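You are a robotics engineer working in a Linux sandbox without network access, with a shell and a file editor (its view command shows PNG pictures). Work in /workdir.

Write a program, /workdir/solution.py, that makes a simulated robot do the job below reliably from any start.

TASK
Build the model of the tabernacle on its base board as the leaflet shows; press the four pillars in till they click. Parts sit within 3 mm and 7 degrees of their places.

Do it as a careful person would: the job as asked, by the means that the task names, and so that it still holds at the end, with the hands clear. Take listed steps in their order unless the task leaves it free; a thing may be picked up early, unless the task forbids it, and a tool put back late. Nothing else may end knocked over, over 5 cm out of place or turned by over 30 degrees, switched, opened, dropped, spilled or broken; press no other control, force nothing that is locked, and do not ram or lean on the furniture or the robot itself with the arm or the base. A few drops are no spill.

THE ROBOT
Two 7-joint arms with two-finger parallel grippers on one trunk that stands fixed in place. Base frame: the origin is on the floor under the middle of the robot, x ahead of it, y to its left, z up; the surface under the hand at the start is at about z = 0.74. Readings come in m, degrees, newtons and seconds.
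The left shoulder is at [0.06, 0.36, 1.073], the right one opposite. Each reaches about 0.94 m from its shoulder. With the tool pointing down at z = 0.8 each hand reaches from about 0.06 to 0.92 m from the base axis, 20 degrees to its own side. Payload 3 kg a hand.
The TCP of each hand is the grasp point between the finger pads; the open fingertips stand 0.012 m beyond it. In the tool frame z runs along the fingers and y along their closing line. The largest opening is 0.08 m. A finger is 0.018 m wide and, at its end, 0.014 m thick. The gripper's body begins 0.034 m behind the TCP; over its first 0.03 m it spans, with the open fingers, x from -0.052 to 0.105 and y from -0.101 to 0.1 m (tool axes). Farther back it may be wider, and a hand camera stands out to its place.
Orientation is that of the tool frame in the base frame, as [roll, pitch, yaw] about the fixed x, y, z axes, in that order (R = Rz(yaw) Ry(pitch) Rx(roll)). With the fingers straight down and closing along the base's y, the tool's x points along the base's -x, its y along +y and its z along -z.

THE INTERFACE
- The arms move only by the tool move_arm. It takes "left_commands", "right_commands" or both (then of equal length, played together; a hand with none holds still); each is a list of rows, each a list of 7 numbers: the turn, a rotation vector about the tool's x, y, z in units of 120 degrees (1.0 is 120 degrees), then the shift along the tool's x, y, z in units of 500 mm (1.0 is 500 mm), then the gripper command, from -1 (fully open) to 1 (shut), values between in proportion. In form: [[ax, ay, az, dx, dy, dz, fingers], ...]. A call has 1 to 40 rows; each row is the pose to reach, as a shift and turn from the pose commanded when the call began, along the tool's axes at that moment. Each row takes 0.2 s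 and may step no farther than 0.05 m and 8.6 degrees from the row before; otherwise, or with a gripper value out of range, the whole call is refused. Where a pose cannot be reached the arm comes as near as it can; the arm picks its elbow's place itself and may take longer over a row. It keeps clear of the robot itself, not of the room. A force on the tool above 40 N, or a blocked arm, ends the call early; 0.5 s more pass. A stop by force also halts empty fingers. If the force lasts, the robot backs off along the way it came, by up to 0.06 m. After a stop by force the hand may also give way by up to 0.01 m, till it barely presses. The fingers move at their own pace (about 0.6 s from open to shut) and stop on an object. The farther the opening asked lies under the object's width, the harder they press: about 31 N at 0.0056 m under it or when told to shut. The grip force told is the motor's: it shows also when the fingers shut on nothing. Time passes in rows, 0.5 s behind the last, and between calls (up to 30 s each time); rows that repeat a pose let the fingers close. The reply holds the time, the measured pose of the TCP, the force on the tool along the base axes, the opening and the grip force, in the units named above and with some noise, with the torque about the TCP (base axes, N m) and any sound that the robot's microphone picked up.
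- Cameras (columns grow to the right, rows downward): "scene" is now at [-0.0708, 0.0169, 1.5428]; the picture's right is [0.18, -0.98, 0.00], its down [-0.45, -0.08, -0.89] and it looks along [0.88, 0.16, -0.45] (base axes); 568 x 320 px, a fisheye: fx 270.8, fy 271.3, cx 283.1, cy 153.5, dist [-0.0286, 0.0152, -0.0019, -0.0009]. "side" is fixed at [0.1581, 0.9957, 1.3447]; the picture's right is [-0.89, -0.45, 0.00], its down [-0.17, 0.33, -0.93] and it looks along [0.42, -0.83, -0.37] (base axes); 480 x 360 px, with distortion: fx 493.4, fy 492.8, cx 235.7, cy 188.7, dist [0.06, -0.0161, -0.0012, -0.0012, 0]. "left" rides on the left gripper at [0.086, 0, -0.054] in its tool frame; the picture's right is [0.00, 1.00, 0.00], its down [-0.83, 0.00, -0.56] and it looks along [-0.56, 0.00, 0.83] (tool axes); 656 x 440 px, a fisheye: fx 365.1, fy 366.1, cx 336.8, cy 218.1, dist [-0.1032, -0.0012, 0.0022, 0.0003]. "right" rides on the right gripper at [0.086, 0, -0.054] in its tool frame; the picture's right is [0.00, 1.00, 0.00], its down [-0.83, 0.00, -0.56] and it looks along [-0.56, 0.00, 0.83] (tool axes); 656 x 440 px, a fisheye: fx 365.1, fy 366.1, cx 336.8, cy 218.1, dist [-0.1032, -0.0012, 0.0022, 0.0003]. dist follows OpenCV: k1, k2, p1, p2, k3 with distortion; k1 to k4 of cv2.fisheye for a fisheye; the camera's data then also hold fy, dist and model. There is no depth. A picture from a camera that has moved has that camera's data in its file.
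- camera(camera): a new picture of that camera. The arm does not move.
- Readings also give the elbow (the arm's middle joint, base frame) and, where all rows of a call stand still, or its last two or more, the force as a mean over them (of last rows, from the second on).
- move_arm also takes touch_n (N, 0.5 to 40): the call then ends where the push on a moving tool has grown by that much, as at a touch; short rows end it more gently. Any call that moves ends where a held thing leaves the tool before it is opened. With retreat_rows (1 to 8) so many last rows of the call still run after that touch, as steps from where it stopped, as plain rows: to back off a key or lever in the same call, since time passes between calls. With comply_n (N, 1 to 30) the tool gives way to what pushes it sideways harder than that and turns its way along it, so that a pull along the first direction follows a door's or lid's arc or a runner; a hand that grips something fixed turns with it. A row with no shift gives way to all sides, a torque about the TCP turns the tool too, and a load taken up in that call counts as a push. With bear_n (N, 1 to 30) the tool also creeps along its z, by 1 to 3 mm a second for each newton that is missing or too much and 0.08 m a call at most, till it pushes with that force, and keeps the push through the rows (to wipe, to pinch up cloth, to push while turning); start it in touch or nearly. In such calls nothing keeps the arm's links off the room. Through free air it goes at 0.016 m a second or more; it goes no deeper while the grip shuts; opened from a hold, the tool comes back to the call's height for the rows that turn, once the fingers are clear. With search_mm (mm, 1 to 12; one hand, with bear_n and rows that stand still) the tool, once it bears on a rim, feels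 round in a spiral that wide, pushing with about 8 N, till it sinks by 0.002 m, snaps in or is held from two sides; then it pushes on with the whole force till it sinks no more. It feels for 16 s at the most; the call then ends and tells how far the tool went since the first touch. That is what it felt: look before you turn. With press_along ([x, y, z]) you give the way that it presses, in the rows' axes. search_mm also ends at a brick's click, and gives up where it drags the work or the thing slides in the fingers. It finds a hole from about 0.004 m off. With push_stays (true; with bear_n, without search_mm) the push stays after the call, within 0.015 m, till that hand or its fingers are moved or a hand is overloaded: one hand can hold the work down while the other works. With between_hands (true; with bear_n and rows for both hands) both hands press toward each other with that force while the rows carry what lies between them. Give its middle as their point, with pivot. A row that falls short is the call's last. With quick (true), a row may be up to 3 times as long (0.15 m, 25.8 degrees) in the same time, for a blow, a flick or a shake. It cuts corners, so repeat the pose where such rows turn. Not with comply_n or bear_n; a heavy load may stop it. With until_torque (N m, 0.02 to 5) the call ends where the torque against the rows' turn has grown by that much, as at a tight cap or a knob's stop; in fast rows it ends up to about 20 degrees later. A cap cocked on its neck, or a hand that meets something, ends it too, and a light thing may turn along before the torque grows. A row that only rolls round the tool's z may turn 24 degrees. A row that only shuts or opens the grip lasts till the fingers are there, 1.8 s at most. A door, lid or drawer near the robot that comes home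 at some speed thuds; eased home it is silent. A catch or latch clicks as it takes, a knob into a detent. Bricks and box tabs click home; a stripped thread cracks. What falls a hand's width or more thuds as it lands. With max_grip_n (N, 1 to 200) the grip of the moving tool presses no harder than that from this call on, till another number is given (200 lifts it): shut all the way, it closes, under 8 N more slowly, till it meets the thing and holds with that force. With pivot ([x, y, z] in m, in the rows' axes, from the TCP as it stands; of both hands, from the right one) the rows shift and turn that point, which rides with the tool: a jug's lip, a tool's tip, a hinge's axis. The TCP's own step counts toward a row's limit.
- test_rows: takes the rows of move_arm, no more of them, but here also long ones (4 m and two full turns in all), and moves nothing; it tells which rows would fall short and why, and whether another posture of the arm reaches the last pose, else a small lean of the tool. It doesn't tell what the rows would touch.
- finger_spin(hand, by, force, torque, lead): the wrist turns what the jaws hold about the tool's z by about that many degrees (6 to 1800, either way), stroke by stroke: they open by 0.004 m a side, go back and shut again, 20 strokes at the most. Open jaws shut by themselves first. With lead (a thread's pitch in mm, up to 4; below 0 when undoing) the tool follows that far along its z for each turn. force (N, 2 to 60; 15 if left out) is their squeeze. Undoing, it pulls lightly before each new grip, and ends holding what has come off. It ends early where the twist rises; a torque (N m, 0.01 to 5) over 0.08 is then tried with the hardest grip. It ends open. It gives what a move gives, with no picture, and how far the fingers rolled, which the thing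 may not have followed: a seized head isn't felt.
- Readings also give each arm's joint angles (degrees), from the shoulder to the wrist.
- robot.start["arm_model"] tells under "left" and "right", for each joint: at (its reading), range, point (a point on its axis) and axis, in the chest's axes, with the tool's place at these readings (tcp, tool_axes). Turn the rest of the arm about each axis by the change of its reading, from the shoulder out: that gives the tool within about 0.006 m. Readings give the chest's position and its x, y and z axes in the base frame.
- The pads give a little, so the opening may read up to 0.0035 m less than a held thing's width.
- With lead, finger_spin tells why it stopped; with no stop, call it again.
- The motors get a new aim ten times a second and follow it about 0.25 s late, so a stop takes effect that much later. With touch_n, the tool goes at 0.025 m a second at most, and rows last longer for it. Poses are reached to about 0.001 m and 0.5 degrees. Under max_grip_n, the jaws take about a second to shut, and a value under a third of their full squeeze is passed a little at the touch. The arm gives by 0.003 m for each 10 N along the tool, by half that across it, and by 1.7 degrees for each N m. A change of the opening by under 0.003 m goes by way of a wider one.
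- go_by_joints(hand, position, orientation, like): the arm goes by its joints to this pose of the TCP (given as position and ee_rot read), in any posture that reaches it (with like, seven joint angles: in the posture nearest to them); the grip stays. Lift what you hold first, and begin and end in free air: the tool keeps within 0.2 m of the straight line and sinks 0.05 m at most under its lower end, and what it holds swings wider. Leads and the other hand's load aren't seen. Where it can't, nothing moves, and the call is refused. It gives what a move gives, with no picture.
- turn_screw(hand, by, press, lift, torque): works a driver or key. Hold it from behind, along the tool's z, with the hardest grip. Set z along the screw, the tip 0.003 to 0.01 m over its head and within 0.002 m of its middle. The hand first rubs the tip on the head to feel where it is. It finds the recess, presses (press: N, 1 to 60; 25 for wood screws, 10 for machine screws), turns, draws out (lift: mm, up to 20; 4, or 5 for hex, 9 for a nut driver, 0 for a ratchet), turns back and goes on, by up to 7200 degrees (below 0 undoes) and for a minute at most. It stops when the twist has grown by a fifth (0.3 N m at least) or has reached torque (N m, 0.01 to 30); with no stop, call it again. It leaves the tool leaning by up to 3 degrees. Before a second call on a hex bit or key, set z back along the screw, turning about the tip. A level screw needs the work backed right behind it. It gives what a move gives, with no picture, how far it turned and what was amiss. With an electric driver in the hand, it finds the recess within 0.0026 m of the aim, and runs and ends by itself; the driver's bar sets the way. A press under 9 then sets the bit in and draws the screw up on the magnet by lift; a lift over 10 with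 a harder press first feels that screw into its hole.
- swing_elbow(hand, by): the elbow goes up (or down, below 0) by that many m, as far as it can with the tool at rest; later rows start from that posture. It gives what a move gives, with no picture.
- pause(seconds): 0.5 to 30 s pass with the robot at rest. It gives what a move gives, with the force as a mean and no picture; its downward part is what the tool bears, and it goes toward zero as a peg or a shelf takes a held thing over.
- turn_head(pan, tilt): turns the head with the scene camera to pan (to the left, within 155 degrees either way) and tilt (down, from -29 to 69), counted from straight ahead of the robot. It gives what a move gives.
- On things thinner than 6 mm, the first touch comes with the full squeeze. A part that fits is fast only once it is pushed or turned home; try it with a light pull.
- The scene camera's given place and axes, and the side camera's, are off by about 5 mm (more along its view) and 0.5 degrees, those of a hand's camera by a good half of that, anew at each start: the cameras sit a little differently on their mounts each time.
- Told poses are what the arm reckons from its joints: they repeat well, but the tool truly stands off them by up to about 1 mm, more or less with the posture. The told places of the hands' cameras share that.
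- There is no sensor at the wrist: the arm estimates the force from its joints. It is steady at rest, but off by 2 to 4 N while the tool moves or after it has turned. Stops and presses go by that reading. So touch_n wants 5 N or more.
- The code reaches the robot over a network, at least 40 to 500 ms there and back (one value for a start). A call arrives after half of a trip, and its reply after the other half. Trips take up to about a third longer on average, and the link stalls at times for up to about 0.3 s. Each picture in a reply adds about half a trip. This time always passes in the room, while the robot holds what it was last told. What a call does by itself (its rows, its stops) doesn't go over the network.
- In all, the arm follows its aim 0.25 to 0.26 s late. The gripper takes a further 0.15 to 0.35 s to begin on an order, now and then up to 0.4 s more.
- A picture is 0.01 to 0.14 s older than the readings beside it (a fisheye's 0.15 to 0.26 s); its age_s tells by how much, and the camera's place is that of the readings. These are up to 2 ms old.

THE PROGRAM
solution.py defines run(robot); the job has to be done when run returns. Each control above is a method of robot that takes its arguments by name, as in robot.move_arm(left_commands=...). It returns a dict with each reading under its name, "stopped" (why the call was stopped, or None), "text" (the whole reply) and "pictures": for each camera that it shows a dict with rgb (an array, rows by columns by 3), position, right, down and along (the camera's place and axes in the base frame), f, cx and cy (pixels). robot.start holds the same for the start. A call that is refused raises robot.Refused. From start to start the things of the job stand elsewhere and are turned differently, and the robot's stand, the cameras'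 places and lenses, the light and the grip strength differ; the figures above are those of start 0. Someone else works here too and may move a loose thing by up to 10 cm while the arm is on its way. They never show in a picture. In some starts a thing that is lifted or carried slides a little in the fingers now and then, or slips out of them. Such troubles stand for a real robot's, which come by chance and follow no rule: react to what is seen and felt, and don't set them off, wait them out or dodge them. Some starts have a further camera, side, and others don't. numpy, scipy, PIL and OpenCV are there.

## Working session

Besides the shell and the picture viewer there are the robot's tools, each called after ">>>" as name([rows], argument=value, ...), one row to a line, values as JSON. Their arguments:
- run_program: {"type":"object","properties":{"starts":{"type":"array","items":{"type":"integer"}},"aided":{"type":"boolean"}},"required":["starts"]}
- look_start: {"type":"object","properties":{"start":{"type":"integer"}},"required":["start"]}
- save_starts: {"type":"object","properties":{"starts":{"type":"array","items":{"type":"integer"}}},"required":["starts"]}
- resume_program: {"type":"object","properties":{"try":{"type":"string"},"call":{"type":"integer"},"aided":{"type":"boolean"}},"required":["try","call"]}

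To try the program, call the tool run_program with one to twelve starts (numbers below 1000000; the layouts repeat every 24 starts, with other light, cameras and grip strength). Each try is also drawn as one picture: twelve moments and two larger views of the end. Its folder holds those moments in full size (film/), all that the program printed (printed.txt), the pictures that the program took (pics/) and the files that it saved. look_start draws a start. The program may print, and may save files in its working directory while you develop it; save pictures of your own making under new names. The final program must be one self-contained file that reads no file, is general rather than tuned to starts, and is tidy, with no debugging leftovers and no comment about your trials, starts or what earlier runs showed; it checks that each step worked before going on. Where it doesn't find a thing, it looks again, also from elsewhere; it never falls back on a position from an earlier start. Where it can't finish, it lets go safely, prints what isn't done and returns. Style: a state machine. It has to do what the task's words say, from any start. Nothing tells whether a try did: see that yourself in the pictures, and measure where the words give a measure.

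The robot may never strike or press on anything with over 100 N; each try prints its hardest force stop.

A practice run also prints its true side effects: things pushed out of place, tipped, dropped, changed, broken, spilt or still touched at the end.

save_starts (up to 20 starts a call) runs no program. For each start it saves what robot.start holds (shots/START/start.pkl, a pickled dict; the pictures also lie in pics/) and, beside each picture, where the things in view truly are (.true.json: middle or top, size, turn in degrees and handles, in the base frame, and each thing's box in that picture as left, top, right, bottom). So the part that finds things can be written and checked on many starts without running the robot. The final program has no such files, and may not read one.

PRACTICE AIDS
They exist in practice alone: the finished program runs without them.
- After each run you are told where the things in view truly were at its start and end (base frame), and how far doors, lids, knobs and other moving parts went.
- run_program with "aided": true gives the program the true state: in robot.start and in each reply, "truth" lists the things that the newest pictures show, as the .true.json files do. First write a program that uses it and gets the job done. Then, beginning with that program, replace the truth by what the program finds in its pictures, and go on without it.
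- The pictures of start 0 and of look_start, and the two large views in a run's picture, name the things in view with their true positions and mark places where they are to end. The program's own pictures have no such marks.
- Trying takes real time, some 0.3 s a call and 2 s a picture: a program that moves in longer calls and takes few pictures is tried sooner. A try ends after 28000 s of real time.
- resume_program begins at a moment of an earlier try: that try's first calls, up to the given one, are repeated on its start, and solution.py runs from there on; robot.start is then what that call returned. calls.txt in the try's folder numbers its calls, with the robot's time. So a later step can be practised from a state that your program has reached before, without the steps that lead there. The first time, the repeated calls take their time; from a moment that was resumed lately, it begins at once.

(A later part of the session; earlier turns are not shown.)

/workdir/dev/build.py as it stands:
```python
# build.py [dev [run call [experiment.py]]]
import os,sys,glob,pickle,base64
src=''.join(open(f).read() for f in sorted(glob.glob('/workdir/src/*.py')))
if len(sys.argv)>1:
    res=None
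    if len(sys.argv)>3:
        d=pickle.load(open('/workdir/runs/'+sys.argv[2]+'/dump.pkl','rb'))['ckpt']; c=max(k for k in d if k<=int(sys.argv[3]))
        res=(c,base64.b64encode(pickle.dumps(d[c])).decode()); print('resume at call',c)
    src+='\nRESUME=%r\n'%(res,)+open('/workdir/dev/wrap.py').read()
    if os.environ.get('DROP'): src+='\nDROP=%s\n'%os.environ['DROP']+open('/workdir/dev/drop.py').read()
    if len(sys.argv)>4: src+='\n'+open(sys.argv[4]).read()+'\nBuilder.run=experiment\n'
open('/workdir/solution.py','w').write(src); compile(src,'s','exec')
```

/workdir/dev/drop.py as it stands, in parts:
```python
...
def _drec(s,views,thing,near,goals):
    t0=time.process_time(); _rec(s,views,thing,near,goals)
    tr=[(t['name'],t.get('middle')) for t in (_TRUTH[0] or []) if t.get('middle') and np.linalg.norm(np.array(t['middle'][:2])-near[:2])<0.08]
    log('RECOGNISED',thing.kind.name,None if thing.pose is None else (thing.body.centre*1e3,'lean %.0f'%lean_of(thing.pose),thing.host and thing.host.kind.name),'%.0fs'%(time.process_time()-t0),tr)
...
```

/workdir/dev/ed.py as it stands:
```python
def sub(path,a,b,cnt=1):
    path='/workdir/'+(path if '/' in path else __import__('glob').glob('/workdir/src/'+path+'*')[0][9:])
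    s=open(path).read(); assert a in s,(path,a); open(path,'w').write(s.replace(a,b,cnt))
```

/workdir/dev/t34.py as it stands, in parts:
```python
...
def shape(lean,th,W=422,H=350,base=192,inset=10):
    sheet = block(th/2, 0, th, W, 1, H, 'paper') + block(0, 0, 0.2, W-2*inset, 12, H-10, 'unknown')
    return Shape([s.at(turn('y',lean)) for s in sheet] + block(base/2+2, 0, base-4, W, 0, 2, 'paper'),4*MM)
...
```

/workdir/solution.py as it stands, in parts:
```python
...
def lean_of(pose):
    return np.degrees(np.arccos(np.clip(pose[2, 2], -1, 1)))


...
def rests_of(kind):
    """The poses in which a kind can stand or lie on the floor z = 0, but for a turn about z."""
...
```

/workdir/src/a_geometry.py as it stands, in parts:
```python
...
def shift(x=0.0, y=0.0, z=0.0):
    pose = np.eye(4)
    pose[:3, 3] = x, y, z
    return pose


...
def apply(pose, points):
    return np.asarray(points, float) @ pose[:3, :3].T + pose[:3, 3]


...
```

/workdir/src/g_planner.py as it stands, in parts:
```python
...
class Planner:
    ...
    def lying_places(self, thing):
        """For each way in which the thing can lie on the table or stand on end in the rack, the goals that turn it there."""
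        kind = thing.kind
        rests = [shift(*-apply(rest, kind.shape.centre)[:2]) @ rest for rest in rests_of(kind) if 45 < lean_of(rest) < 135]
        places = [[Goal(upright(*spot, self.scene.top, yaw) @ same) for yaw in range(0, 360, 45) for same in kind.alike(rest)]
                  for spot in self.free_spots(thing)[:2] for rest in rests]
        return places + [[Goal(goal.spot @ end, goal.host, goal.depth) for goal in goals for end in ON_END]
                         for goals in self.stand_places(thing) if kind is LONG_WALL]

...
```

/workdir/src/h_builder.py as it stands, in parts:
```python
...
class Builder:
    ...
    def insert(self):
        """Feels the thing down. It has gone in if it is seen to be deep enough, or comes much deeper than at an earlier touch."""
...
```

```bash
cd /workdir && cat src/f_arm.py && cat dev/wrap.py
```

```text
# ---------------------------------------------------------------- the arms

class Kinematics:
    """Where an arm's links are at given joint angles (in radians), and the angles that reach a pose."""

    SEEDS = np.radians([[swing, 35, twist - 0.8 * swing, 110, 0, 40, roll]
                        for swing in (-10, 15, 40, 60) for twist in (0, 20) for roll in (-160, -90, 0, 80)])
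    RADII = np.array([65, 65, 70, 70, 70, 60, 60]) * MM

    def __init__(self, start, side):
        model, chest = start['arm_model'][side], np.array(start['chest position'])
        self.at, self.limits = np.radians(model['at']), np.radians(model['range']) + (0.06, -0.06)
        self.points, self.axes = np.array(model['point']) + chest, unit(np.array(model['axis']))
        self.crosses = [np.cross(np.eye(3), axis) for axis in self.axes]
        self.tool = shift(*model['tcp'] + chest)
        self.tool[:3, :3] = Rotation.from_matrix(np.transpose(model['tool_axes'])).as_matrix()
        self.inward = 1 if side == 'right' else -1

    def forward(self, joints):
        """For rows of joint angles: the tool's poses, and the joints' points and axes."""
        poses, points, axes = np.tile(np.eye(4), (len(joints), 1, 1)), [], []
        for point, axis, cross, angle in zip(self.points, self.axes, self.crosses, (joints - self.at).T[..., None, None]):
            points.append(poses[:, :3, :3] @ point + poses[:, :3, 3])
            axes.append(poses[:, :3, :3] @ axis)
            poses[:, :3, :3] = poses[:, :3, :3] @ (np.eye(3) + np.sin(angle) * cross + (1 - np.cos(angle)) * (cross @ cross))
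            poses[:, :3, 3] = points[-1] - poses[:, :3, :3] @ point
        return poses @ self.tool, np.stack(points, 1), np.stack(axes, 1)

    def solve(self, target, joints, any_roll=False):
        """Those solutions for the pose that are found from these rows of joint angles.

        With any_roll, the last joint stops at its limit where the pose asks for more.
        """
        limits = np.r_[self.limits[:6], [(-np.inf, np.inf)]] if any_roll else self.limits
        for _ in range(30):
            poses, points, axes = self.forward(joints)
            twist = Rotation.from_matrix(target[:3, :3] @ poses[:, :3, :3].transpose(0, 2, 1)).as_rotvec()
            errors = np.c_[target[:3, 3] - poses[:, :3, 3], 0.3 * twist]
            reached = np.linalg.norm(errors, axis=1) < 0.3 * MM
            if reached.all():
                break
            slopes = np.concatenate([np.cross(axes, poses[:, None, :3, 3] - points), 0.3 * axes], 2)
            steps = (slopes @ np.linalg.solve(slopes.transpose(0, 2, 1) @ slopes + 2e-4 * np.eye(6), errors[..., None]))[..., 0]
            joints = np.clip(joints + steps / np.maximum(1, np.abs(steps).max(1, keepdims=True) / 0.4), *limits.T)
        return np.clip(joints[reached], *self.limits.T)

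    def clearance(self, joints, obstacles):
        """For rows of joint angles, how far the links from the elbow to the wrist stay from the obstacles."""
        _, points, axes = self.forward(joints)
        elbow, wrist = points[:, 3], points[:, 4]
        balls = [elbow + 0.055 * axes[:, 3], elbow - 0.055 * axes[:, 3]] + [elbow + k * (wrist - elbow) for k in (0.25, 0.5, 0.75)]
        balls += [wrist, wrist + 0.15 * (elbow - wrist) + 0.075 * self.inward * axes[:, 5]]
        return (obstacles.distance(np.stack(balls, 1)) - self.RADII).min(1)

    def posture(self, target, obstacles, near=None):
        """A plain posture for the pose that keeps off the obstacles and the joints' limits, or None."""
        joints = self.solve(target, self.SEEDS if near is None else np.r_[self.SEEDS, near[None]])
        if not len(joints):
            return None
        room = self.clearance(joints, obstacles)
        slack = np.minimum(joints - self.limits[:, 0], self.limits[:, 1] - joints).min(1)
        cost = 0.3 * np.abs(joints[:, 4]) + 0.2 * np.abs(joints[:, 2]) + 15 * (0.08 - room).clip(0) + 3 * (0.15 - slack).clip(0)
        cost += 0 if near is None else 0.1 * np.abs(joints - near).sum(1)
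        best = np.argmin(cost + 100 * (room < 0.012))
        return joints[best] if room[best] >= 0.012 else None

    def stretch(self, tools):
        """About how far the wrist is from the shoulder at these tool poses; 0.719 m is the most there is."""
        along = tools[..., :3, 2]
        sight = tools[..., :3, 3] - 0.207 * along - self.points[0]
        ahead = np.sum(sight * along, -1)
        return np.hypot(ahead, np.sqrt(np.sum(sight ** 2, -1) - ahead ** 2) - 0.088)

    def roll(self, tools):
        """About how far the last joint is from the middle of its range at these tool poses, in degrees."""
        along = tools[..., :3, 2]
        across = np.cross(UP, tools[..., :3, 3] - 0.207 * along - self.points[0])
        angle = np.arctan2(np.sum(across * tools[..., :3, 0], -1), np.sum(across * tools[..., :3, 1], -1))
        return (np.degrees(self.inward * angle - self.limits[6].mean()) + 180) % 360 - 180


class Dropped(Exception):
    """What the hand held has left it."""


class Blocked(Exception):
    """A move could not be made as planned."""


class Arm:
    """One arm with its hand and camera.

    While it holds a thing, width is that thing's width between the pads. Snaps and pops are added to the list of sounds.
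    """

    def __init__(self, robot, side, sounds):
        self.robot, self.side, self.kinematics = robot, side, Kinematics(robot.start, side)
        self.mount, self.balances = np.eye(4), []
        self.opening, self.width, self.sounds = WIDEST, None, sounds
        self.rest = shift(0.40, -0.35 * self.kinematics.inward, 1.07) @ DOWN
        self.read(robot.start)

    def read(self, reply):
        self.pose = shift(*reply[f'{self.side}_position'])
        self.pose[:3, :3] = Rotation.from_euler('xyz', reply[f'{self.side}_ee_rot'], degrees=True).as_matrix()
        self.joints = np.radians(reply[f'{self.side}_joint angles'])
        self.gap, self.force = reply[f'{self.side}_finger_gap'], np.array(reply[f'{self.side}_ft_force'])
        self.stopped = reply.get('stopped')
        heard = ' '.join(line for line in reply.get('text', '').splitlines() if line.startswith('heard'))
        self.sounds += re.findall('snap|pop', heard.replace('click', 'snap'))
        if self.width and ('left the tool' in (self.stopped or '') or self.gap < 0.3 * self.width):
            self.width = None
            raise Dropped

    def send(self, sixes, **options):
        rows = [[*map(float, six[3:] / 120), *map(float, six[:3] / 0.5), 1 - 2 * self.opening / WIDEST] for six in sixes]
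        self.read(self.robot.move_arm(**{f'{self.side}_commands': rows}, **options))

    def step(self, target, speed=0.1, **options):
        """One straight move toward the pose at a speed in m/s, eased unless it feels its way; says whether it ran to its end."""
        six = six_of(inverse(self.pose) @ target)
        count = int(min(38, max(np.linalg.norm(six[:3]) / (0.2 * speed), np.linalg.norm(six[3:]) / 5))) + 1
        parts = np.minimum(1, np.arange(1, count + 2) / count)
        self.send(np.outer(parts if options else parts ** 2 * (3 - 2 * parts), six), **options)
        return not self.stopped

    def move(self, target, speed=0.1, point=None):
        """Goes straight to the pose. The arm stands in steps of 1 mm; it tries for the best one for a point of the tool."""
        for within in (2, 2, 2) if point is None else (0.35, 0.5, 0.6, 0.7, 0.8):
            if not self.step(target, speed):
                raise Blocked(self.stopped)
            miss = (self.pose - target)[:3] @ np.r_[np.zeros(3) if point is None else point, 1] / MM
            if max(np.hypot(*miss[:2]), abs(miss[2]) - 0.5, apart(self.pose, target)[1] - 0.5) < within:
                return
        if np.linalg.norm(miss) > 3:
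            raise Blocked('the pose is out of reach')

    def feel(self, target, force=7.0, speed=0.012):
        """Goes straight toward the pose till it is there or something is firmly in the way; tells how far short it is."""
        for _ in range(8):
            before = self.pose
            if not self.step(target, speed, touch_n=force) and 'blocked' in self.stopped:
                raise Blocked(self.stopped)
            if not self.stopped or apart(before, self.pose)[0] < 0.5 * MM:
                break
        return apart(self.pose, target)[0]

    def swing(self, target, joints, splits=2):
        """Turns the joints evenly to a posture; where the robot refuses, it goes there in halves."""
        angles = Rotation.from_matrix(target[:3, :3]).as_euler('xyz', degrees=True)
        try:
            self.read(self.robot.go_by_joints(hand=self.side, position=target[:3, 3].tolist(), orientation=angles.tolist(),
                                              like=np.degrees(joints).tolist()))
        except self.robot.Refused as refusal:
            if not splits:
                raise Blocked(str(refusal))
            half = (self.joints + joints) / 2
            self.swing(self.kinematics.forward(half[None])[0][0], half, splits - 1)
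            self.swing(target, joints, splits - 1)
        if self.stopped:
            raise Blocked(self.stopped)

    def open(self, gap):
        before, self.opening, self.width = self.opening, min(gap, WIDEST), None
        if self.opening != before:
            self.send([np.zeros(6)] * 3)

    def shut(self, least, most):
        """Closes on a thing, and says whether one of a width in this range is held."""
        self.opening = 0.0
        self.send([np.zeros(6)] * 4)
        self.width = self.gap if max(least - 3 * MM, 1.5 * MM) < self.gap < most + 2 * MM else None
        return self.width is not None

    def look(self):
        self.read(self.robot.pause(seconds=0.5))
        picture = self.robot.camera(camera=self.side)['pictures'][self.side]
        gains = balance_of(View(self.side, picture, self.pose, self.gap, self.mount, 1)) if len(self.balances) < 5 else None
        self.balances += [] if gains is None else [gains]
        return View(self.side, picture, self.pose, self.gap, self.mount, np.median(self.balances or [np.ones(3)], 0))


# ======== dev wrapper ========
import pickle, time, traceback, io, sys
np.set_printoptions(precision=1, suppress=True, linewidth=200)
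_LOG=open('log.txt','w'); _SHOTS=[]; _B=[]; _CALLS=[0]; _T=[0]; _TRUTH=[None]
_KINDS={k.name:k for k in (BOARD,RACK,HOLDER,LEAFLET,PILLAR)+FURNITURE+WALLS+CURTAINS}
def log(*a): print(*a,file=_LOG,flush=True)
def _snap_scene(b):
    sc=b.scene; T=sc.things
    return dict(low=sc.low,high=sc.high,room=(sc.room.frames,sc.room.halves),things=[(t.kind.name,t.pose,T.index(t.host) if t.host else None,b.seats.index(t.seat) if t.seat else None,t.home,t.detours) for t in T],
        mounts=[a.mount for a in b.arms],bal=[list(a.balances) for a in b.arms],prep=list(b.preparations),held=b.held,open=[a.opening for a in b.arms],
        move=b.move and dict(thing=T.index(b.move.thing),grip=b.move.grip,goal=b.move.goal.pose,side=b.move.arm.side))
class _Robot:
    def __init__(s,r): s._r=r; s.start=r.start; s.Refused=r.Refused
    def __getattr__(s,name):
        f=getattr(s._r,name)
        def g(**kw):
            _CALLS[0]+=1
            try: rep=f(**kw)
            except s.Refused as e: log('   REFUSED',name,e); raise
            _T[0]=rep.get('t',_T[0])
            if name=='camera':
                _TRUTH[0]=rep.get('truth'); b=_B[0]; a=[a for a in b.arms if a.side==kw['camera']][0]
                _SHOTS.append(dict(call=_CALLS[0],side=a.side,pic=rep['pictures'][a.side],p=a.pose[:3,3],R=a.pose[:3,:3],gap=a.gap,truth=rep.get('truth'),state=_snap_scene(b),tag=b._state))
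                log('   pic',len(_SHOTS)-1,'call',_CALLS[0])
            heard=[l for l in rep.get('text','').splitlines() if l.startswith('heard')]
            if rep.get('stopped') or heard: log('   call',_CALLS[0],name,'stopped:',(rep.get('stopped') or '')[:90],*heard)
            return rep
        return g
_Fit=Fit
class Fit(_Fit):
    def __init__(s,views,body,others,spread,reach,frame=None):
        _Fit.__init__(s,views,body,others,spread,reach,frame)
        name=[k for k,v in _KINDS.items() if v.shape is body.shape]
        log('   fit',name[0] if name else '?','hand' if frame is not None else '','r%.0f q%.2f'%(reach,s.quality),s.six[:3]*1e3,s.six[3:6],'n%d'%sum(o.worth.sum() for o in s.outlines))
_locate=locate
def locate(*a):
    m=_locate(*a); log('   locate share %.2f'%m.share); return m
_bp=by_planks
def by_planks(view,wall,*a):
    r=_bp(view,wall,*a); d=six_of(inverse(wall.pose)@r); log('   planks x %.1f z %.1f tilt %.1f'%(d[0]*1e3,d[2]*1e3,d[4]) if r is not wall.pose else '   planks none'); return r
_cal=calibrate
def calibrate(*a):
    r=_cal(*a); log('   calibrate',len(a[0]),six_of(r[0])*[1e3,1e3,1e3,1,1,1],'z %.1f q %.2f'%(r[1][2,3]*1e3,r[2])); return r
_feel=Arm.feel
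def _f(s,*a,**k):
    r=_feel(s,*a,**k); b=_B[0]
    if b.held is not None: log('   feel ->',(s.pose@b.held-b.move.goal.pose)[:3,3]*1e3,'F',s.force,'gap %.1f'%(s.gap*1e3))
    return r
Arm.feel=_f
_shut=Arm.shut
def _s(s,l,w):
    r=_shut(s,l,w); log('   shut %.1f for %.1f'%(s.gap*1e3,w*1e3)); return r
Arm.shut=_s
_step=Arm.step
def _st(s,target,*a,**k):
    d0=six_of(inverse(target)@s.pose); r=_step(s,target,*a,**k); d=six_of(inverse(target)@s.pose)
    if r and not k: _STEPS.append((_CALLS[0],d0,d))
    return r
Arm.step=_st; _STEPS=[]
_CKPT={}
def _wrap(name):
    f=getattr(Builder,name)
    def g(s):
        s._state=name; t0=time.process_time()
        if name=='choose': _CKPT[_CALLS[0]]=_snap_scene(s)
        m=s.move
        log('%s call %d t %.0f'%(name.upper(),_CALLS[0],_T[0]))
        r=f(s)
        if name=='choose' and s.move:
            m=s.move; T=m.thing.pose@m.grip
            log('  => %s %s %s cost %.1f slant %.0f open %.0f/%.0f at %s to %s (%.0fs)'%(m.arm.side,m.thing.kind.name,'SLIDE' if m.slides else 'seat' if m.goal.seat else 'ASIDE',m.cost,np.degrees(np.arccos(min(1,-T[2,2]))),m.width*1e3,m.opening*1e3,m.thing.pose[:3,3]*1e3,m.goal.pose[:3,3]*1e3,time.process_time()-t0))
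        return r
    setattr(Builder,name,g)
for _st in State: _wrap(_st.value)
_setback=Builder.setback
def _sb(s,what,state): log('SETBACK',what); print('[%d]'%_CALLS[0],end=' '); return _setback(s,what,state)
Builder.setback=_sb
def _restore(b,d):
    sc=b.scene; sc.low,sc.high=d['low'],d['high']; sc.room=Boxes(*d['room']); sc.unknown=Boxes.of([])
    c=np.round(sc.room.frames[0,:3,3]*1e3,3); h=sc.room.halves[0]*1e3
    sc.table=Body(Shape(block(c[0],c[1],2*h[0],2*h[1],c[2]-h[2],c[2]+h[2],'table'),1.0),np.eye(4))
    sc.things[:]=[Thing(_KINDS[t[0]],t[1]) for t in d['things']]
    for t,(k,p,h,s,home,det) in zip(sc.things,d['things']):
        t.host=None if h is None else sc.things[h]; t.home=home; t.detours=det
    for t,(k,p,h,s,home,det) in zip(sc.things,d['things']):
        if s is not None: t.place=min((Goal(b.seats[s].spot@turn('z',y),t.host,b.seats[s].depth,b.seats[s]) for y in np.arange(0,360,360/t.kind.turns)),key=lambda g:apart(g.pose,t.pose)[1])
    for a,m,bal,o in zip(b.arms,d['mounts'],d['bal'],d['open']): a.mount,a.balances,a.opening=m,bal,o
    b.sounds+=['snap']*sum(t.seat is not None for t in sc.all(PILLAR))
    b.preparations={k:v for k,v in b.preparations.items() if k in d['prep']}
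def run(robot):
    b=Builder(_Robot(robot)); _B.append(b); t0=time.time()
    if RESUME:
        import base64
        _CALLS[0]=RESUME[0]; _restore(b,pickle.loads(base64.b64decode(RESUME[1]))); b.survey=lambda: State.CHOOSE
    try: b.run()
    except Exception: print(traceback.format_exc()[-1500:]); log(traceback.format_exc())
    finally:
        for s in _SHOTS: s['pic']=dict(s['pic'],rgb=cv2.imencode('.png',np.asarray(s['pic']['rgb']))[1])
        pickle.dump(dict(shots=_SHOTS,ckpt=_CKPT,steps=_STEPS,end=_snap_scene(b)),open('dump.pkl','wb'))
        print('calls %d sim %.0f s real %.0f s open seats %d'%(_CALLS[0],_T[0],time.time()-t0,len(b.open_seats())))
```

```bash
cd /workdir && export OMP_NUM_THREADS=1 OPENBLAS_NUM_THREADS=1 && sed -i "s/t.get('middle')/t.get('centre')/g; s/t\['middle'\]/t['centre']/g" dev/drop.py && python3 dev/build.py && python3 - <<'E'
import solution as S, numpy as np
np.set_printoptions(precision=2,suppress=True)
for k in S.FURNITURE+S.WALLS+S.CURTAINS+(S.PILLAR,):
    print(k.name,[(round(S.lean_of(r)),tuple(r[2,:3].round(2))) for r in S.rests_of(k)])
E
cat dev/dry.py | head -60
```

```text
bronze altar [(0, (np.float64(0.0), np.float64(0.0), np.float64(1.0))), (90, (np.float64(1.0), np.float64(-0.0), np.float64(0.0))), (180, (np.float64(0.0), np.float64(-0.0), np.float64(-1.0)))]
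laver foot [(0, (np.float64(0.0), np.float64(0.0), np.float64(1.0))), (90, (np.float64(-1.0), np.float64(0.0), np.float64(0.0))), (180, (np.float64(-0.0), np.float64(0.0), np.float64(-1.0)))]
lampstand [(0, (np.float64(0.0), np.float64(0.0), np.float64(1.0))), (78, (np.float64(0.98), np.float64(0.0), np.float64(0.21))), (83, (np.float64(-0.9), np.float64(0.42), np.float64(0.12))), (83, (np.float64(-0.9), np.float64(-0.42), np.float64(0.12))), (90, (np.float64(-0.0), np.float64(-1.0), np.float64(0.0)))]
showbread table [(0, (np.float64(0.0), np.float64(0.0), np.float64(1.0))), (86, (np.float64(-0.0), np.float64(1.0), np.float64(0.06))), (86, (np.float64(1.0), np.float64(0.0), np.float64(0.06))), (124, (np.float64(0.77), np.float64(0.32), np.float64(-0.56))), (124, (np.float64(0.77), np.float64(-0.32), np.float64(-0.56))), (180, (np.float64(0.0), np.float64(-0.0), np.float64(-1.0)))]
incense altar [(0, (np.float64(0.0), np.float64(0.0), np.float64(1.0))), (88, (np.float64(-0.0), np.float64(1.0), np.float64(0.04))), (180, (np.float64(-0.0), np.float64(0.0), np.float64(-1.0)))]
ark [(0, (np.float64(0.0), np.float64(0.0), np.float64(1.0))), (72, (np.float64(0.95), np.float64(0.01), np.float64(0.31))), (98, (np.float64(0.99), np.float64(0.0), np.float64(-0.15))), (127, (np.float64(-0.0), np.float64(-0.79), np.float64(-0.61))), (180, (np.float64(-0.0), np.float64(0.0), np.float64(-1.0)))]
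fire grate [(0, (np.float64(0.0), np.float64(0.0), np.float64(1.0))), (113, (np.float64(0.92), np.float64(0.0), np.float64(-0.39))), (126, (np.float64(0.75), np.float64(0.31), np.float64(-0.59))), (126, (np.float64(0.75), np.float64(-0.31), np.float64(-0.59))), (130, (np.float64(0.61), np.float64(-0.47), np.float64(-0.64))), (130, (np.float64(0.47), np.float64(-0.61), np.float64(-0.64)))]
laver basin [(0, (np.float64(0.0), np.float64(0.0), np.float64(1.0))), (180, (np.float64(-0.0), np.float64(0.0), np.float64(-1.0)))]
ark lid [(0, (np.float64(0.0), np.float64(0.0), np.float64(1.0))), (60, (np.float64(-0.0), np.float64(0.87), np.float64(0.49))), (61, (np.float64(-0.88), np.float64(0.0), np.float64(0.48))), (90, (np.float64(1.0), np.float64(0.0), np.float64(0.0))), (103, (np.float64(-0.0), np.float64(0.98), np.float64(-0.22))), (104, (np.float64(0.97), np.float64(0.06), np.float64(-0.25))), (112, (np.float64(-0.24), np.float64(-0.89), np.float64(-0.38))), (112, (np.float64(-0.24), np.float64(0.89), np.float64(-0.38))), (169, (np.float64(-0.0), np.float64(0.2), np.float64(-0.98)))]
short wall [(90, (np.float64(0.05), np.float64(1.0), np.float64(0.0)))]
long wall [(90, (np.float64(-0.05), np.float64(-1.0), np.float64(0.0)))]
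end wall [(90, (np.float64(0.05), np.float64(1.0), np.float64(0.0)))]
red screen [(72, (np.float64(-0.95), np.float64(0.0), np.float64(0.31))), (85, (np.float64(-0.0), np.float64(1.0), np.float64(0.09))), (180, (np.float64(-0.0), np.float64(0.01), np.float64(-1.0)))]
purple veil [(72, (np.float64(-0.95), np.float64(0.0), np.float64(0.31))), (85, (np.float64(-0.0), np.float64(1.0), np.float64(0.09))), (180, (np.float64(-0.0), np.float64(0.01), np.float64(-1.0)))]
pillar [(89, (np.float64(-1.0), np.float64(0.0), np.float64(0.02)))]
import sys; sys.path.insert(0,'dev')
from lib import *
KINDS={k.name:k for k in (BOARD,RACK,HOLDER,LEAFLET,PILLAR)+FURNITURE+WALLS+CURTAINS}
class FakeRobot:
    def __init__(s,n): s.start=pickle.load(open('shots/%d/start.pkl'%n,'rb'))
def load_scene(n):
    d=pickle.load(open('dev/scene%d.pkl'%n,'rb')); sc=Scene(); sc.low,sc.high=d['low'],d['high']; sc.room=Boxes(*d['room']); sc.unknown=Boxes.of([])
    for k,p,h in d['things']: sc.things.append(Thing(KINDS[k],p,sc.one(KINDS[h]) if h else None))
    r=FakeRobot(n); return sc,[Arm(r,'right',[]),Arm(r,'left',[])]
def slant(T): return np.degrees(np.arccos(-T[2,2].clip(-1,1)))
def short(k): return {FOOT:'foot',BASIN:'basin',LID:'lid',ALTAR:'altar',GRATE:'grate',BOARD:'BOARD',RACK:'RACK',HOLDER:'HOLDER',LEAFLET:'LEAF'}.get(k,k.name[:4].strip())
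def enact(sc,m):
    t=m.thing
    if m.slides:
        d=(m.goal.pose-t.pose)[:3,3]; sc.move(t.root,shift(*d)@t.root.pose); return '[%s %.0f,%.0f]'%(short(t.root.kind),d[0]*1e3,d[1]*1e3)
    s='%s%.0f/%.0f'%(m.arm.side[0],slant(t.pose@m.grip),m.cost)
    t.pose,t.host,t.place=m.goal.pose,m.goal.host,m.goal if m.goal.seat else None
    if not t.seat: t.detours+=1; return '(%s %s)'%(short(t.kind),s)
    return s
def builder_of(sc,n=0):
    b=Builder(FakeRobot(n)); b.scene=sc; b.planner=Planner(sc,b.arms)
    for t in sc.things: t.home=t.pose if t.home is None else t.home
    return b
def play(b,most=60):
    out=''
    for k in range(most):
        if b.choose() is not State.APPROACH: break
        m=b.move; out+=' '+enact(b.scene,m)
        if m.slides:
            b.preparations={s:k for s,k in b.preparations.items() if k is not m.thing.root.kind or s>min([x.step for x in b.open_seats()],default=9)}
        elif m.goal.seat and m.thing.kind is PILLAR: b.sounds.append('snap')
    for k in PUSHED:
        r=b.scene.one(k)
        if apart(r.pose,r.home)[0]>0.03: out+=' NO:restore'+k.name
    return out+(' NO:'+str([short(s.kind) for s in b.open_seats()][:3]) if b.open_seats() else '')
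if __name__=='__main__':
  for n in eval(sys.argv[1]):
    t0=time.time(); print('%2d'%n,play(builder_of(load_scene(n)[0],n)),'%.0fs'%(time.time()-t0),flush=True)
```

```bash
cd /workdir && export OMP_NUM_THREADS=1 OPENBLAS_NUM_THREADS=1 && cat dev/ed.py && python3 - <<'E'
import sys; sys.path.insert(0,'dev')
from ed import sub
sub('g','''        rests = [shift(*-apply(rest, kind.shape.centre)[:2]) @ rest for rest in rests_of(kind) if 45 < lean_of(rest) < 135]
''','''        rests = [shift(*-apply(rest, kind.shape.centre)[:2]) @ rest for rest in rests_of(kind)
                 if 45 < lean_of(rest) < 135 and apply(rest, kind.shape.centre)[2] < 0.025]
''')
E
python3 dev/build.py dev && (timeout 550 python3 dev/dry.py "[0,3,7,10,14,18]" & timeout 550 python3 dev/dry.py "[1,5,9,12,16,21]"; wait)
```

```text
def sub(path,a,b,cnt=1):
    path='/workdir/'+(path if '/' in path else __import__('glob').glob('/workdir/src/'+path+'*')[0][9:])
    s=open(path).read(); assert a in s,(path,a); open(path,'w').write(s.replace(a,b,cnt))
 1  r0/0 r0/1 r0/0 r0/0 r10/2 r0/0 r0/1 r10/1 [HOLDER 21,-36] r15/1 r10/0 r0/0 r0/0 r0/0 [RACK -90,12] r10/4 r0/2 l5/1 l0/1 l15/4 [RACK -114,16] r10/2 r0/0 [RACK 204,-28] 29s
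 0  r0/0 (ark r0/6) [RACK -123,2] (foot l35/9) r0/0 r0/3 r0/0 r0/2 r0/0 r5/3 r0/0 (lid r25/5) l5/1 [BOARD -42,-0] r5/0 r0/0 r0/0 r0/0 l10/1 r0/1 l0/1 l0/1 l0/0 l20/4 l0/0 [RACK 123,-2] 73s
 5  r0/0 [RACK 180,-9] r5/2 r0/0 r5/0 r0/0 r20/1 [HOLDER 37,19] (grate r25/5) r0/1 r10/4 (lid r0/7) r5/0 [BOARD -42,0] r5/0 r0/0 r0/0 r0/0 [RACK -167,8] r0/1 r0/1 r0/1 l0/1 r5/1 [RACK -115,6] r0/1 r0/0 [RACK 102,-5] 98s
 3  r0/1 r0/1 r10/1 r15/1 l25/4 r0/0 r5/2 [HOLDER -39,-14] r5/0 r20/2 [BOARD -42,0] r15/1 r5/0 r0/0 r0/0 [RACK -52,-0] l20/4 r20/3 l0/0 l0/0 l5/1 l30/8 l10/0 [RACK 52,0] 59s
 9  (altar r5/7) r0/0 r0/1 r0/0 r0/0 r5/0 r0/0 r10/4 r0/0 r5/1 [BOARD -42,-0] r5/0 r0/0 r0/0 r0/0 [RACK -120,-0] r5/1 r0/1 r0/1 l0/1 l5/1 [RACK -115,-0] r5/2 r0/0 [RACK 235,1] 10s
12  r15/1 r5/2 r0/0 r0/0 r0/3 r10/0 r10/2 r5/0 r0/0 [BOARD -42,0] r5/0 r0/0 r0/0 r0/0 [RACK -72,-8] l5/1 r0/1 l0/1 l0/1 l5/0 l25/5 l0/0 [RACK 72,8] 4s
16  r20/1 (foot l5/5) r0/1 r0/0 r0/0 (ark r5/3) r0/0 r0/0 r0/1 [LEAF 0,45] r25/4 r0/0 [LEAF -0,-45] [BOARD -42,0] r5/0 r0/0 r0/0 r0/0 r0/1 r0/1 r0/1 l0/1 r5/2 [RACK -106,1] r0/2 r0/0 [RACK 106,-1] 33s
21  r0/0 r0/1 r0/0 r0/0 (ark r20/4) r5/0 r5/1 [LEAF -0,32] (grate r25/6) [LEAF 0,-32] r0/1 [HOLDER -23,35] r0/0 r5/0 [BOARD -42,0] r5/0 r0/0 r0/0 r0/0 [RACK -58,6] r5/1 r0/1 l0/1 l0/1 l5/2 [RACK -115,12] r5/2 r0/0 [RACK 172,-18] 78s
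 7  (altar r5/7) r0/0 [RACK 119,12] r0/1 r0/0 r0/0 r0/0 r0/0 r5/2 [HOLDER -27,32] r10/1 (lid r0/9) r0/0 [BOARD -42,-0] r5/0 r0/0 r0/0 r0/0 [RACK -182,-19] r0/1 r0/1 r0/1 l0/1 r5/2 [RACK -115,-12] r0/2 r0/0 [RACK 177,18] 163s
10  r5/2 r0/1 r10/6 r5/0 r0/0 r0/0 (grate r10/5) r0/1 r20/5 r0/0 [BOARD -42,0] r5/0 r0/0 r0/0 r0/0 [RACK -97,16] r0/1 r0/1 l0/1 l0/1 l5/1 [RACK -114,19] r10/2 r0/0 [RACK 211,-35] 10s
14  [LEAF 0,63] (altar r25/8) r0/0 r0/1 r0/0 r0/0 r5/0 (lamp r5/7) r0/0 r0/1 r0/0 r5/2 [BOARD -42,-0] r5/0 r0/0 r5/0 r0/0 [RACK -110,8] [LEAF -0,-63] r5/1 r0/1 l0/1 l0/1 l5/1 [RACK -115,8] r10/2 r5/0 [RACK 225,-17] 86s
18  r5/2 [RACK 180,8] r15/3 r0/0 r0/0 r5/0 r25/2 r0/2 r5/0 [HOLDER 34,24] (lid r5/7) r5/0 [BOARD -42,-0] r5/0 r0/0 r0/0 r0/0 [RACK -165,-8] r5/1 r0/1 l0/1 l0/1 l5/1 l25/5 l5/0 89s
```

```bash
cd /workdir && DROP="dict(steps=(4,5,6),on=(5,6),p=0.5,rise=0.6,seed=0)" python3 dev/build.py dev
```

```text
(no output)
```

>>> run_program(starts=[1,12,9,10], aided=true)

```text
start 1: the program ran to its end; ended at 770 s after 503 calls; force stops 0; side effects: none; picture: runs/035_start1/film.png
truly, at the start (base frame, m): model base board middle [0.755, -0.158, 0.755], turned -90.0 degrees; model ark middle [0.623, -0.406, 0.752], turned 69.0 degrees; winged ark lid middle [0.629, -0.221, 0.753], turned 68.0 degrees; incense altar middle [0.624, -0.089, 0.757], turned -25.0 degrees; showbread table middle [0.816, -0.473, 0.756], turned 0.0 degrees; seven-branched lampstand middle [0.559, -0.164, 0.764], turned 136.0 degrees; laver foot middle [0.607, 0.053, 0.753], turned -48.0 degrees; laver basin middle [0.573, -0.538, 0.749], turned 21.0 degrees; bronze altar middle [0.742, -0.488, 0.757], turned 162.0 degrees; fire grate middle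 [0.769, -0.41, 0.754], turned -142.0 degrees; end wall panel middle [0.738, 0.125, 0.783], turned -98.0 degrees; short wall panel middle [0.668, 0.134, 0.783], turned -98.0 degrees; short wall panel middle [0.772, 0.12, 0.783], turned -98.0 degrees; long wall panel middle [0.703, 0.129, 0.783], turned -98.0 degrees; long wall panel middle [0.807, 0.115, 0.783], turned -98.0 degrees; purple veil panel middle [0.842, 0.111, 0.78], turned -98.0 degrees
truly, at the end (base frame, m): model base board middle [0.724, -0.159, 0.755], turned -91.0 degrees; model ark middle [0.623, -0.406, 0.752], turned 69.0 degrees; winged ark lid middle [0.566, -0.018, 0.753], turned 90.0 degrees; incense altar middle [0.624, -0.089, 0.757], turned -25.0 degrees; showbread table middle [0.816, -0.473, 0.756], turned 0.0 degrees; seven-branched lampstand middle [0.559, -0.164, 0.764], turned 136.0 degrees; laver foot middle [0.607, 0.053, 0.753], turned -48.0 degrees; laver basin middle [0.573, -0.538, 0.749], turned 21.0 degrees; bronze altar middle [0.742, -0.488, 0.757], turned 162.0 degrees; fire grate middle [0.769, -0.41, 0.754], turned -142.0 degrees; end wall panel middle [0.647, 0.137, 0.783], turned -98.0 degrees; short wall panel middle [0.623, 0.11, 0.789], turned -98.0 degrees; short wall panel middle [0.773, -0.034, 0.798], turned -91.0 degrees; long wall panel middle [0.61, 0.142, 0.783], turned -98.0 degrees; long wall panel middle [0.771, -0.148, 0.798], turned -91.0 degrees; purple veil panel middle [0.725, -0.077, 0.81], turned -1.0 degrees
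[308] drop short wall way; [309] the short wall left the hand
[341] the short wall does not stand as it was seen
[411] no way is found to fit the end wall
  SKIP short wall
[411] no way is found to fit the end wall
  SKIP end wall
[411] no way is found to fit the long wall
  SKIP long wall
[430] drop purple veil rise; [431] the purple veil left the hand
[484] no way is found to fit the red screen
  SKIP red screen
calls 503 sim 770 s real 827 s open seats 0

start 12: the program ran to its end; ended at 1848 s after 1173 calls; force stops 0; side effects: none; picture: runs/035_start12/film.png
truly, at the start (base frame, m): model base board middle [0.744, -0.128, 0.755], turned -85.0 degrees; model ark middle [0.568, 0.087, 0.752], turned -70.0 degrees; winged ark lid middle [0.766, -0.421, 0.753], turned 134.0 degrees; incense altar middle [0.559, -0.097, 0.757], turned 55.0 degrees; showbread table middle [0.545, -0.029, 0.756], turned 8.0 degrees; seven-branched lampstand middle [0.835, -0.405, 0.764], turned 169.0 degrees; laver foot middle [0.584, 0.222, 0.753], turned 20.0 degrees; laver basin middle [0.815, -0.473, 0.749], turned 166.0 degrees; bronze altar middle [0.587, -0.203, 0.757], turned 141.0 degrees; fire grate middle [0.619, -0.401, 0.754], turned 71.0 degrees; end wall panel middle [0.719, 0.142, 0.783], turned -84.0 degrees; short wall panel middle [0.649, 0.135, 0.783], turned -84.0 degrees; short wall panel middle [0.754, 0.146, 0.783], turned -84.0 degrees; long wall panel middle [0.684, 0.139, 0.783], turned -84.0 degrees; long wall panel middle [0.789, 0.15, 0.783], turned -84.0 degrees; purple veil panel middle [0.823, 0.153, 0.78], turned -84.0 degrees
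truly, at the end (base frame, m): model base board middle [0.702, -0.13, 0.755], turned -85.0 degrees; model ark middle [0.566, 0.028, 0.752], turned -86.0 degrees; winged ark lid middle [0.766, -0.421, 0.753], turned 134.0 degrees; incense altar middle [0.559, -0.097, 0.757], turned 55.0 degrees; showbread table middle [0.545, -0.029, 0.756], turned 8.0 degrees; seven-branched lampstand middle [0.835, -0.405, 0.764], turned 169.0 degrees; laver foot middle [0.584, 0.222, 0.753], turned 20.0 degrees; laver basin middle [0.815, -0.473, 0.749], turned 166.0 degrees; bronze altar middle [0.587, -0.203, 0.757], turned 141.0 degrees; fire grate middle [0.619, -0.401, 0.754], turned 71.0 degrees; end wall panel middle [0.69, 0.034, 0.798], turned -175.0 degrees; short wall panel middle [0.739, -0.001, 0.798], turned -85.0 degrees; short wall panel middle [0.647, -0.008, 0.798], turned -85.0 degrees; long wall panel middle [0.75, -0.114, 0.798], turned -85.0 degrees; long wall panel middle [0.656, -0.122, 0.798], turned -85.0 degrees; purple veil panel middle [0.697, -0.049, 0.81], turned 4.0 degrees
[293] drop short wall rise; [294] the short wall left the hand
[414] drop end wall rise; [415] the end wall left the hand
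[530] drop long wall way; [531] the long wall left the hand
[601] the long wall is not where it was put
[884] drop purple veil rise; [885] the purple veil left the hand
[906] the purple veil is not where it was
[926] the purple veil is not where it was
[946] the purple veil is not where it was
[966] the purple veil is not where it was
[986] the purple veil is not where it was
[1072] the long wall is not seen in its seat
[1089] no way is found to fit the long wall
  SKIP long wall
[1099] the end wall is not seen in its seat
calls 1173 sim 1848 s real 2166 s open seats 0

start 9: the program ran to its end; ended at 1015 s after 751 calls; force stops 0; side effects: none; picture: runs/035_start9/film.png
truly, at the start (base frame, m): model base board middle [0.755, -0.158, 0.755], turned -90.0 degrees; model ark middle [0.607, -0.094, 0.752], turned 133.0 degrees; winged ark lid middle [0.766, -0.406, 0.753], turned 40.0 degrees; incense altar middle [0.621, -0.153, 0.757], turned 145.0 degrees; showbread table middle [0.604, -0.027, 0.756], turned 52.0 degrees; seven-branched lampstand middle [0.714, -0.443, 0.764], turned -43.0 degrees; laver foot middle [0.57, 0.102, 0.753], turned 154.0 degrees; laver basin middle [0.743, -0.519, 0.749], turned -151.0 degrees; bronze altar middle [0.668, -0.528, 0.757], turned -75.0 degrees; fire grate middle [0.849, -0.526, 0.754], turned 15.0 degrees; end wall panel middle [0.765, 0.113, 0.783], turned -90.0 degrees; short wall panel middle [0.695, 0.112, 0.783], turned -90.0 degrees; short wall panel middle [0.8, 0.113, 0.783], turned -90.0 degrees; long wall panel middle [0.73, 0.113, 0.783], turned -90.0 degrees; long wall panel middle [0.835, 0.114, 0.783], turned -90.0 degrees; purple veil panel middle [0.87, 0.114, 0.78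], turned -90.0 degrees
truly, at the end (base frame, m): model base board middle [0.713, -0.159, 0.755], turned -90.0 degrees; model ark middle [0.567, 0.009, 0.752], turned 180.0 degrees; winged ark lid middle [0.766, -0.406, 0.753], turned 40.0 degrees; incense altar middle [0.621, -0.153, 0.757], turned 145.0 degrees; showbread table middle [0.604, -0.027, 0.756], turned 52.0 degrees; seven-branched lampstand middle [0.714, -0.443, 0.764], turned -43.0 degrees; laver foot middle [0.565, -0.306, 0.753], turned 107.0 degrees; laver basin middle [0.743, -0.519, 0.749], turned -151.0 degrees; bronze altar middle [0.668, -0.528, 0.757], turned -75.0 degrees; fire grate middle [0.849, -0.526, 0.754], turned 15.0 degrees; end wall panel middle [0.714, 0.005, 0.798], turned 180.0 degrees; short wall panel middle [0.668, -0.033, 0.798], turned -90.0 degrees; short wall panel middle [0.76, -0.033, 0.798], turned -90.0 degrees; long wall panel middle [0.759, -0.147, 0.798], turned -90.0 degrees; long wall panel middle [0.667, -0.147, 0.798], turned -90.0 degrees; purple veil panel middle [0.713, -0.077, 0.81], turned 180.0 degrees
[371] drop short wall way; [372] the short wall left the hand
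[527] drop end wall rise; [528] the end wall left the hand
calls 751 sim 1015 s real 1127 s open seats 0

start 10: the program ran to its end; ended at 1087 s after 720 calls; force stops 0; side effects: tb short0 on the floor; picture: runs/035_start10/film.png
truly, at the start (base frame, m): model base board middle [0.732, -0.178, 0.755], turned -91.0 degrees; model ark middle [0.582, -0.102, 0.752], turned 170.0 degrees; winged ark lid middle [0.592, -0.299, 0.753], turned -156.0 degrees; incense altar middle [0.593, 0.143, 0.757], turned 122.0 degrees; showbread table middle [0.773, -0.421, 0.756], turned 47.0 degrees; seven-branched lampstand middle [0.576, -0.247, 0.764], turned -159.0 degrees; laver foot middle [0.568, -0.172, 0.753], turned -56.0 degrees; laver basin middle [0.836, -0.55, 0.749], turned -78.0 degrees; bronze altar middle [0.817, -0.478, 0.757], turned 92.0 degrees; fire grate middle [0.726, -0.529, 0.754], turned -160.0 degrees; end wall panel middle [0.74, 0.117, 0.783], turned -99.0 degrees; short wall panel middle [0.671, 0.128, 0.783], turned -99.0 degrees; short wall panel middle [0.775, 0.111, 0.783], turned -99.0 degrees; long wall panel middle [0.706, 0.122, 0.783], turned -99.0 degrees; long wall panel middle [0.809, 0.105, 0.783], turned -99.0 degrees; purple veil panel middle [0.844, 0.099, 0.78], turned -99.0 degrees
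truly, at the end (base frame, m): model base board middle [0.691, -0.179, 0.755], turned -92.0 degrees; model ark middle [0.582, -0.102, 0.752], turned 170.0 degrees; winged ark lid middle [0.592, -0.299, 0.753], turned -156.0 degrees; incense altar middle [0.567, -0.426, 0.757], turned 88.0 degrees; showbread table middle [0.773, -0.421, 0.756], turned 47.0 degrees; seven-branched lampstand middle [0.576, -0.247, 0.764], turned -159.0 degrees; laver foot middle [0.568, -0.172, 0.753], turned -56.0 degrees; laver basin middle [0.836, -0.55, 0.749], turned -78.0 degrees; bronze altar middle [0.817, -0.478, 0.757], turned 92.0 degrees; fire grate middle [0.726, -0.529, 0.754], turned -160.0 degrees; end wall panel middle [0.696, -0.015, 0.798], turned 178.0 degrees; short wall panel middle [0.728, 0.325, 0.002], turned -92.0 degrees; short wall panel middle [0.741, -0.054, 0.798], turned -92.0 degrees; long wall panel middle [0.737, -0.168, 0.798], turned -92.0 degrees; long wall panel middle [0.646, -0.166, 0.798], turned -92.0 degrees; purple veil panel middle [0.693, -0.097, 0.81], turned 178.0 degrees
[306] drop short wall way; [307] the short wall left the hand
[380] the short wall is not found
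  SKIP short wall
[401] drop short wall rise; [402] the short wall left the hand
[518] drop end wall way; [519] the end wall left the hand
calls 720 sim 1087 s real 1141 s open seats 0
```

```bash
cd /workdir && cat dev/lg.py && python3 dev/lg.py 035_start1 300 503 | cut -c1-200 | head -150
```

```text
# lg.py run [from_call] [to_call] [mode]: compact log. mode s = summary, f = full
import sys,glob,re
f=('/workdir/runs/'+sys.argv[1])+'/log.txt'
a=int(sys.argv[2]) if len(sys.argv)>2 else 0; b=int(sys.argv[3]) if len(sys.argv)>3 else 10**9; mode=sys.argv[4] if len(sys.argv)>4 else 's'
call=0; out=''
def sq(l): return re.sub(r'\s+',' ',l).replace('[ ','[').replace(' ]',']').replace('-0. ','0 ').replace('0. ','0 ').replace('-0.]','0]').replace('0.]','0]').strip()
for l in open(f):
    l=l.rstrip(); m=re.match(r'([A-Z_]+) call (\d+)',l)
    if m: call=int(m.group(2))
    if not a<=call<=b: continue
    if 'changed by as much' in l and 'heard' not in l: continue
    l=re.sub(r'stopped: stopped in row.*?(heard|$)',lambda m:('touch ' if 'changed by' in m.group(0) else m.group(0)[9:90]+' ')+m.group(1),l)
    if mode=='f':
        if m: out+='\n'+m.group(1)+' %d'%call
        elif l.startswith('   pic'): out+=' |p'+l.split()[1]
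        else: out+=' '+sq(l).replace('fit ','').replace('base board','B')+';'
    else:
        if '=>' in l: w=sq(l); out+='\n%d '%call+re.sub(r' open.*','',w[3:])
        elif 'feel' in l: out+=' '+sq(l)[8:].split(' F')[0]
        elif 'SETBACK' in l or 'REFUSED' in l or 'Error' in l: out+=' !!'+sq(l)
        elif 'heard' in l or 'stopped' in l: out+=' <'+sq(l).replace('move_arm ','').replace('stopped: ','')+'>'
        elif m and m.group(1) in('SEARCH','RECOVER','INSPECT'): out+=' '+m.group(1)+str(call)
print(out)
 <call 309 heard: thud> !!SETBACK the short wall left the hand RECOVER309 SEARCH311
334 right short wall ASIDE cost 2.8 slant 27 !!SETBACK the short wall does not stand as it was seen
341 right short wall seat cost 1.9 slant 10 [0 0.6 12.5] [0.6 -0.1 0.7]
376 right long wall seat cost 2.9 slant 10 [0.1 -0.8 13.] [0.6 0.3 0] !!SETBACK no way is found to fit the end wall !!SETBACK no way is found to fit the end wall !!SETBACK no way is found to fit the l
411 left purple veil seat cost 1.9 slant 10 !!SETBACK the purple veil left the hand RECOVER431 SEARCH433
448 left purple veil seat cost 3.3 slant 11 [0.4 0.2 14.9] [0.4 0.2 10.1] !!SETBACK no way is found to fit the red screen INSPECT484
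```

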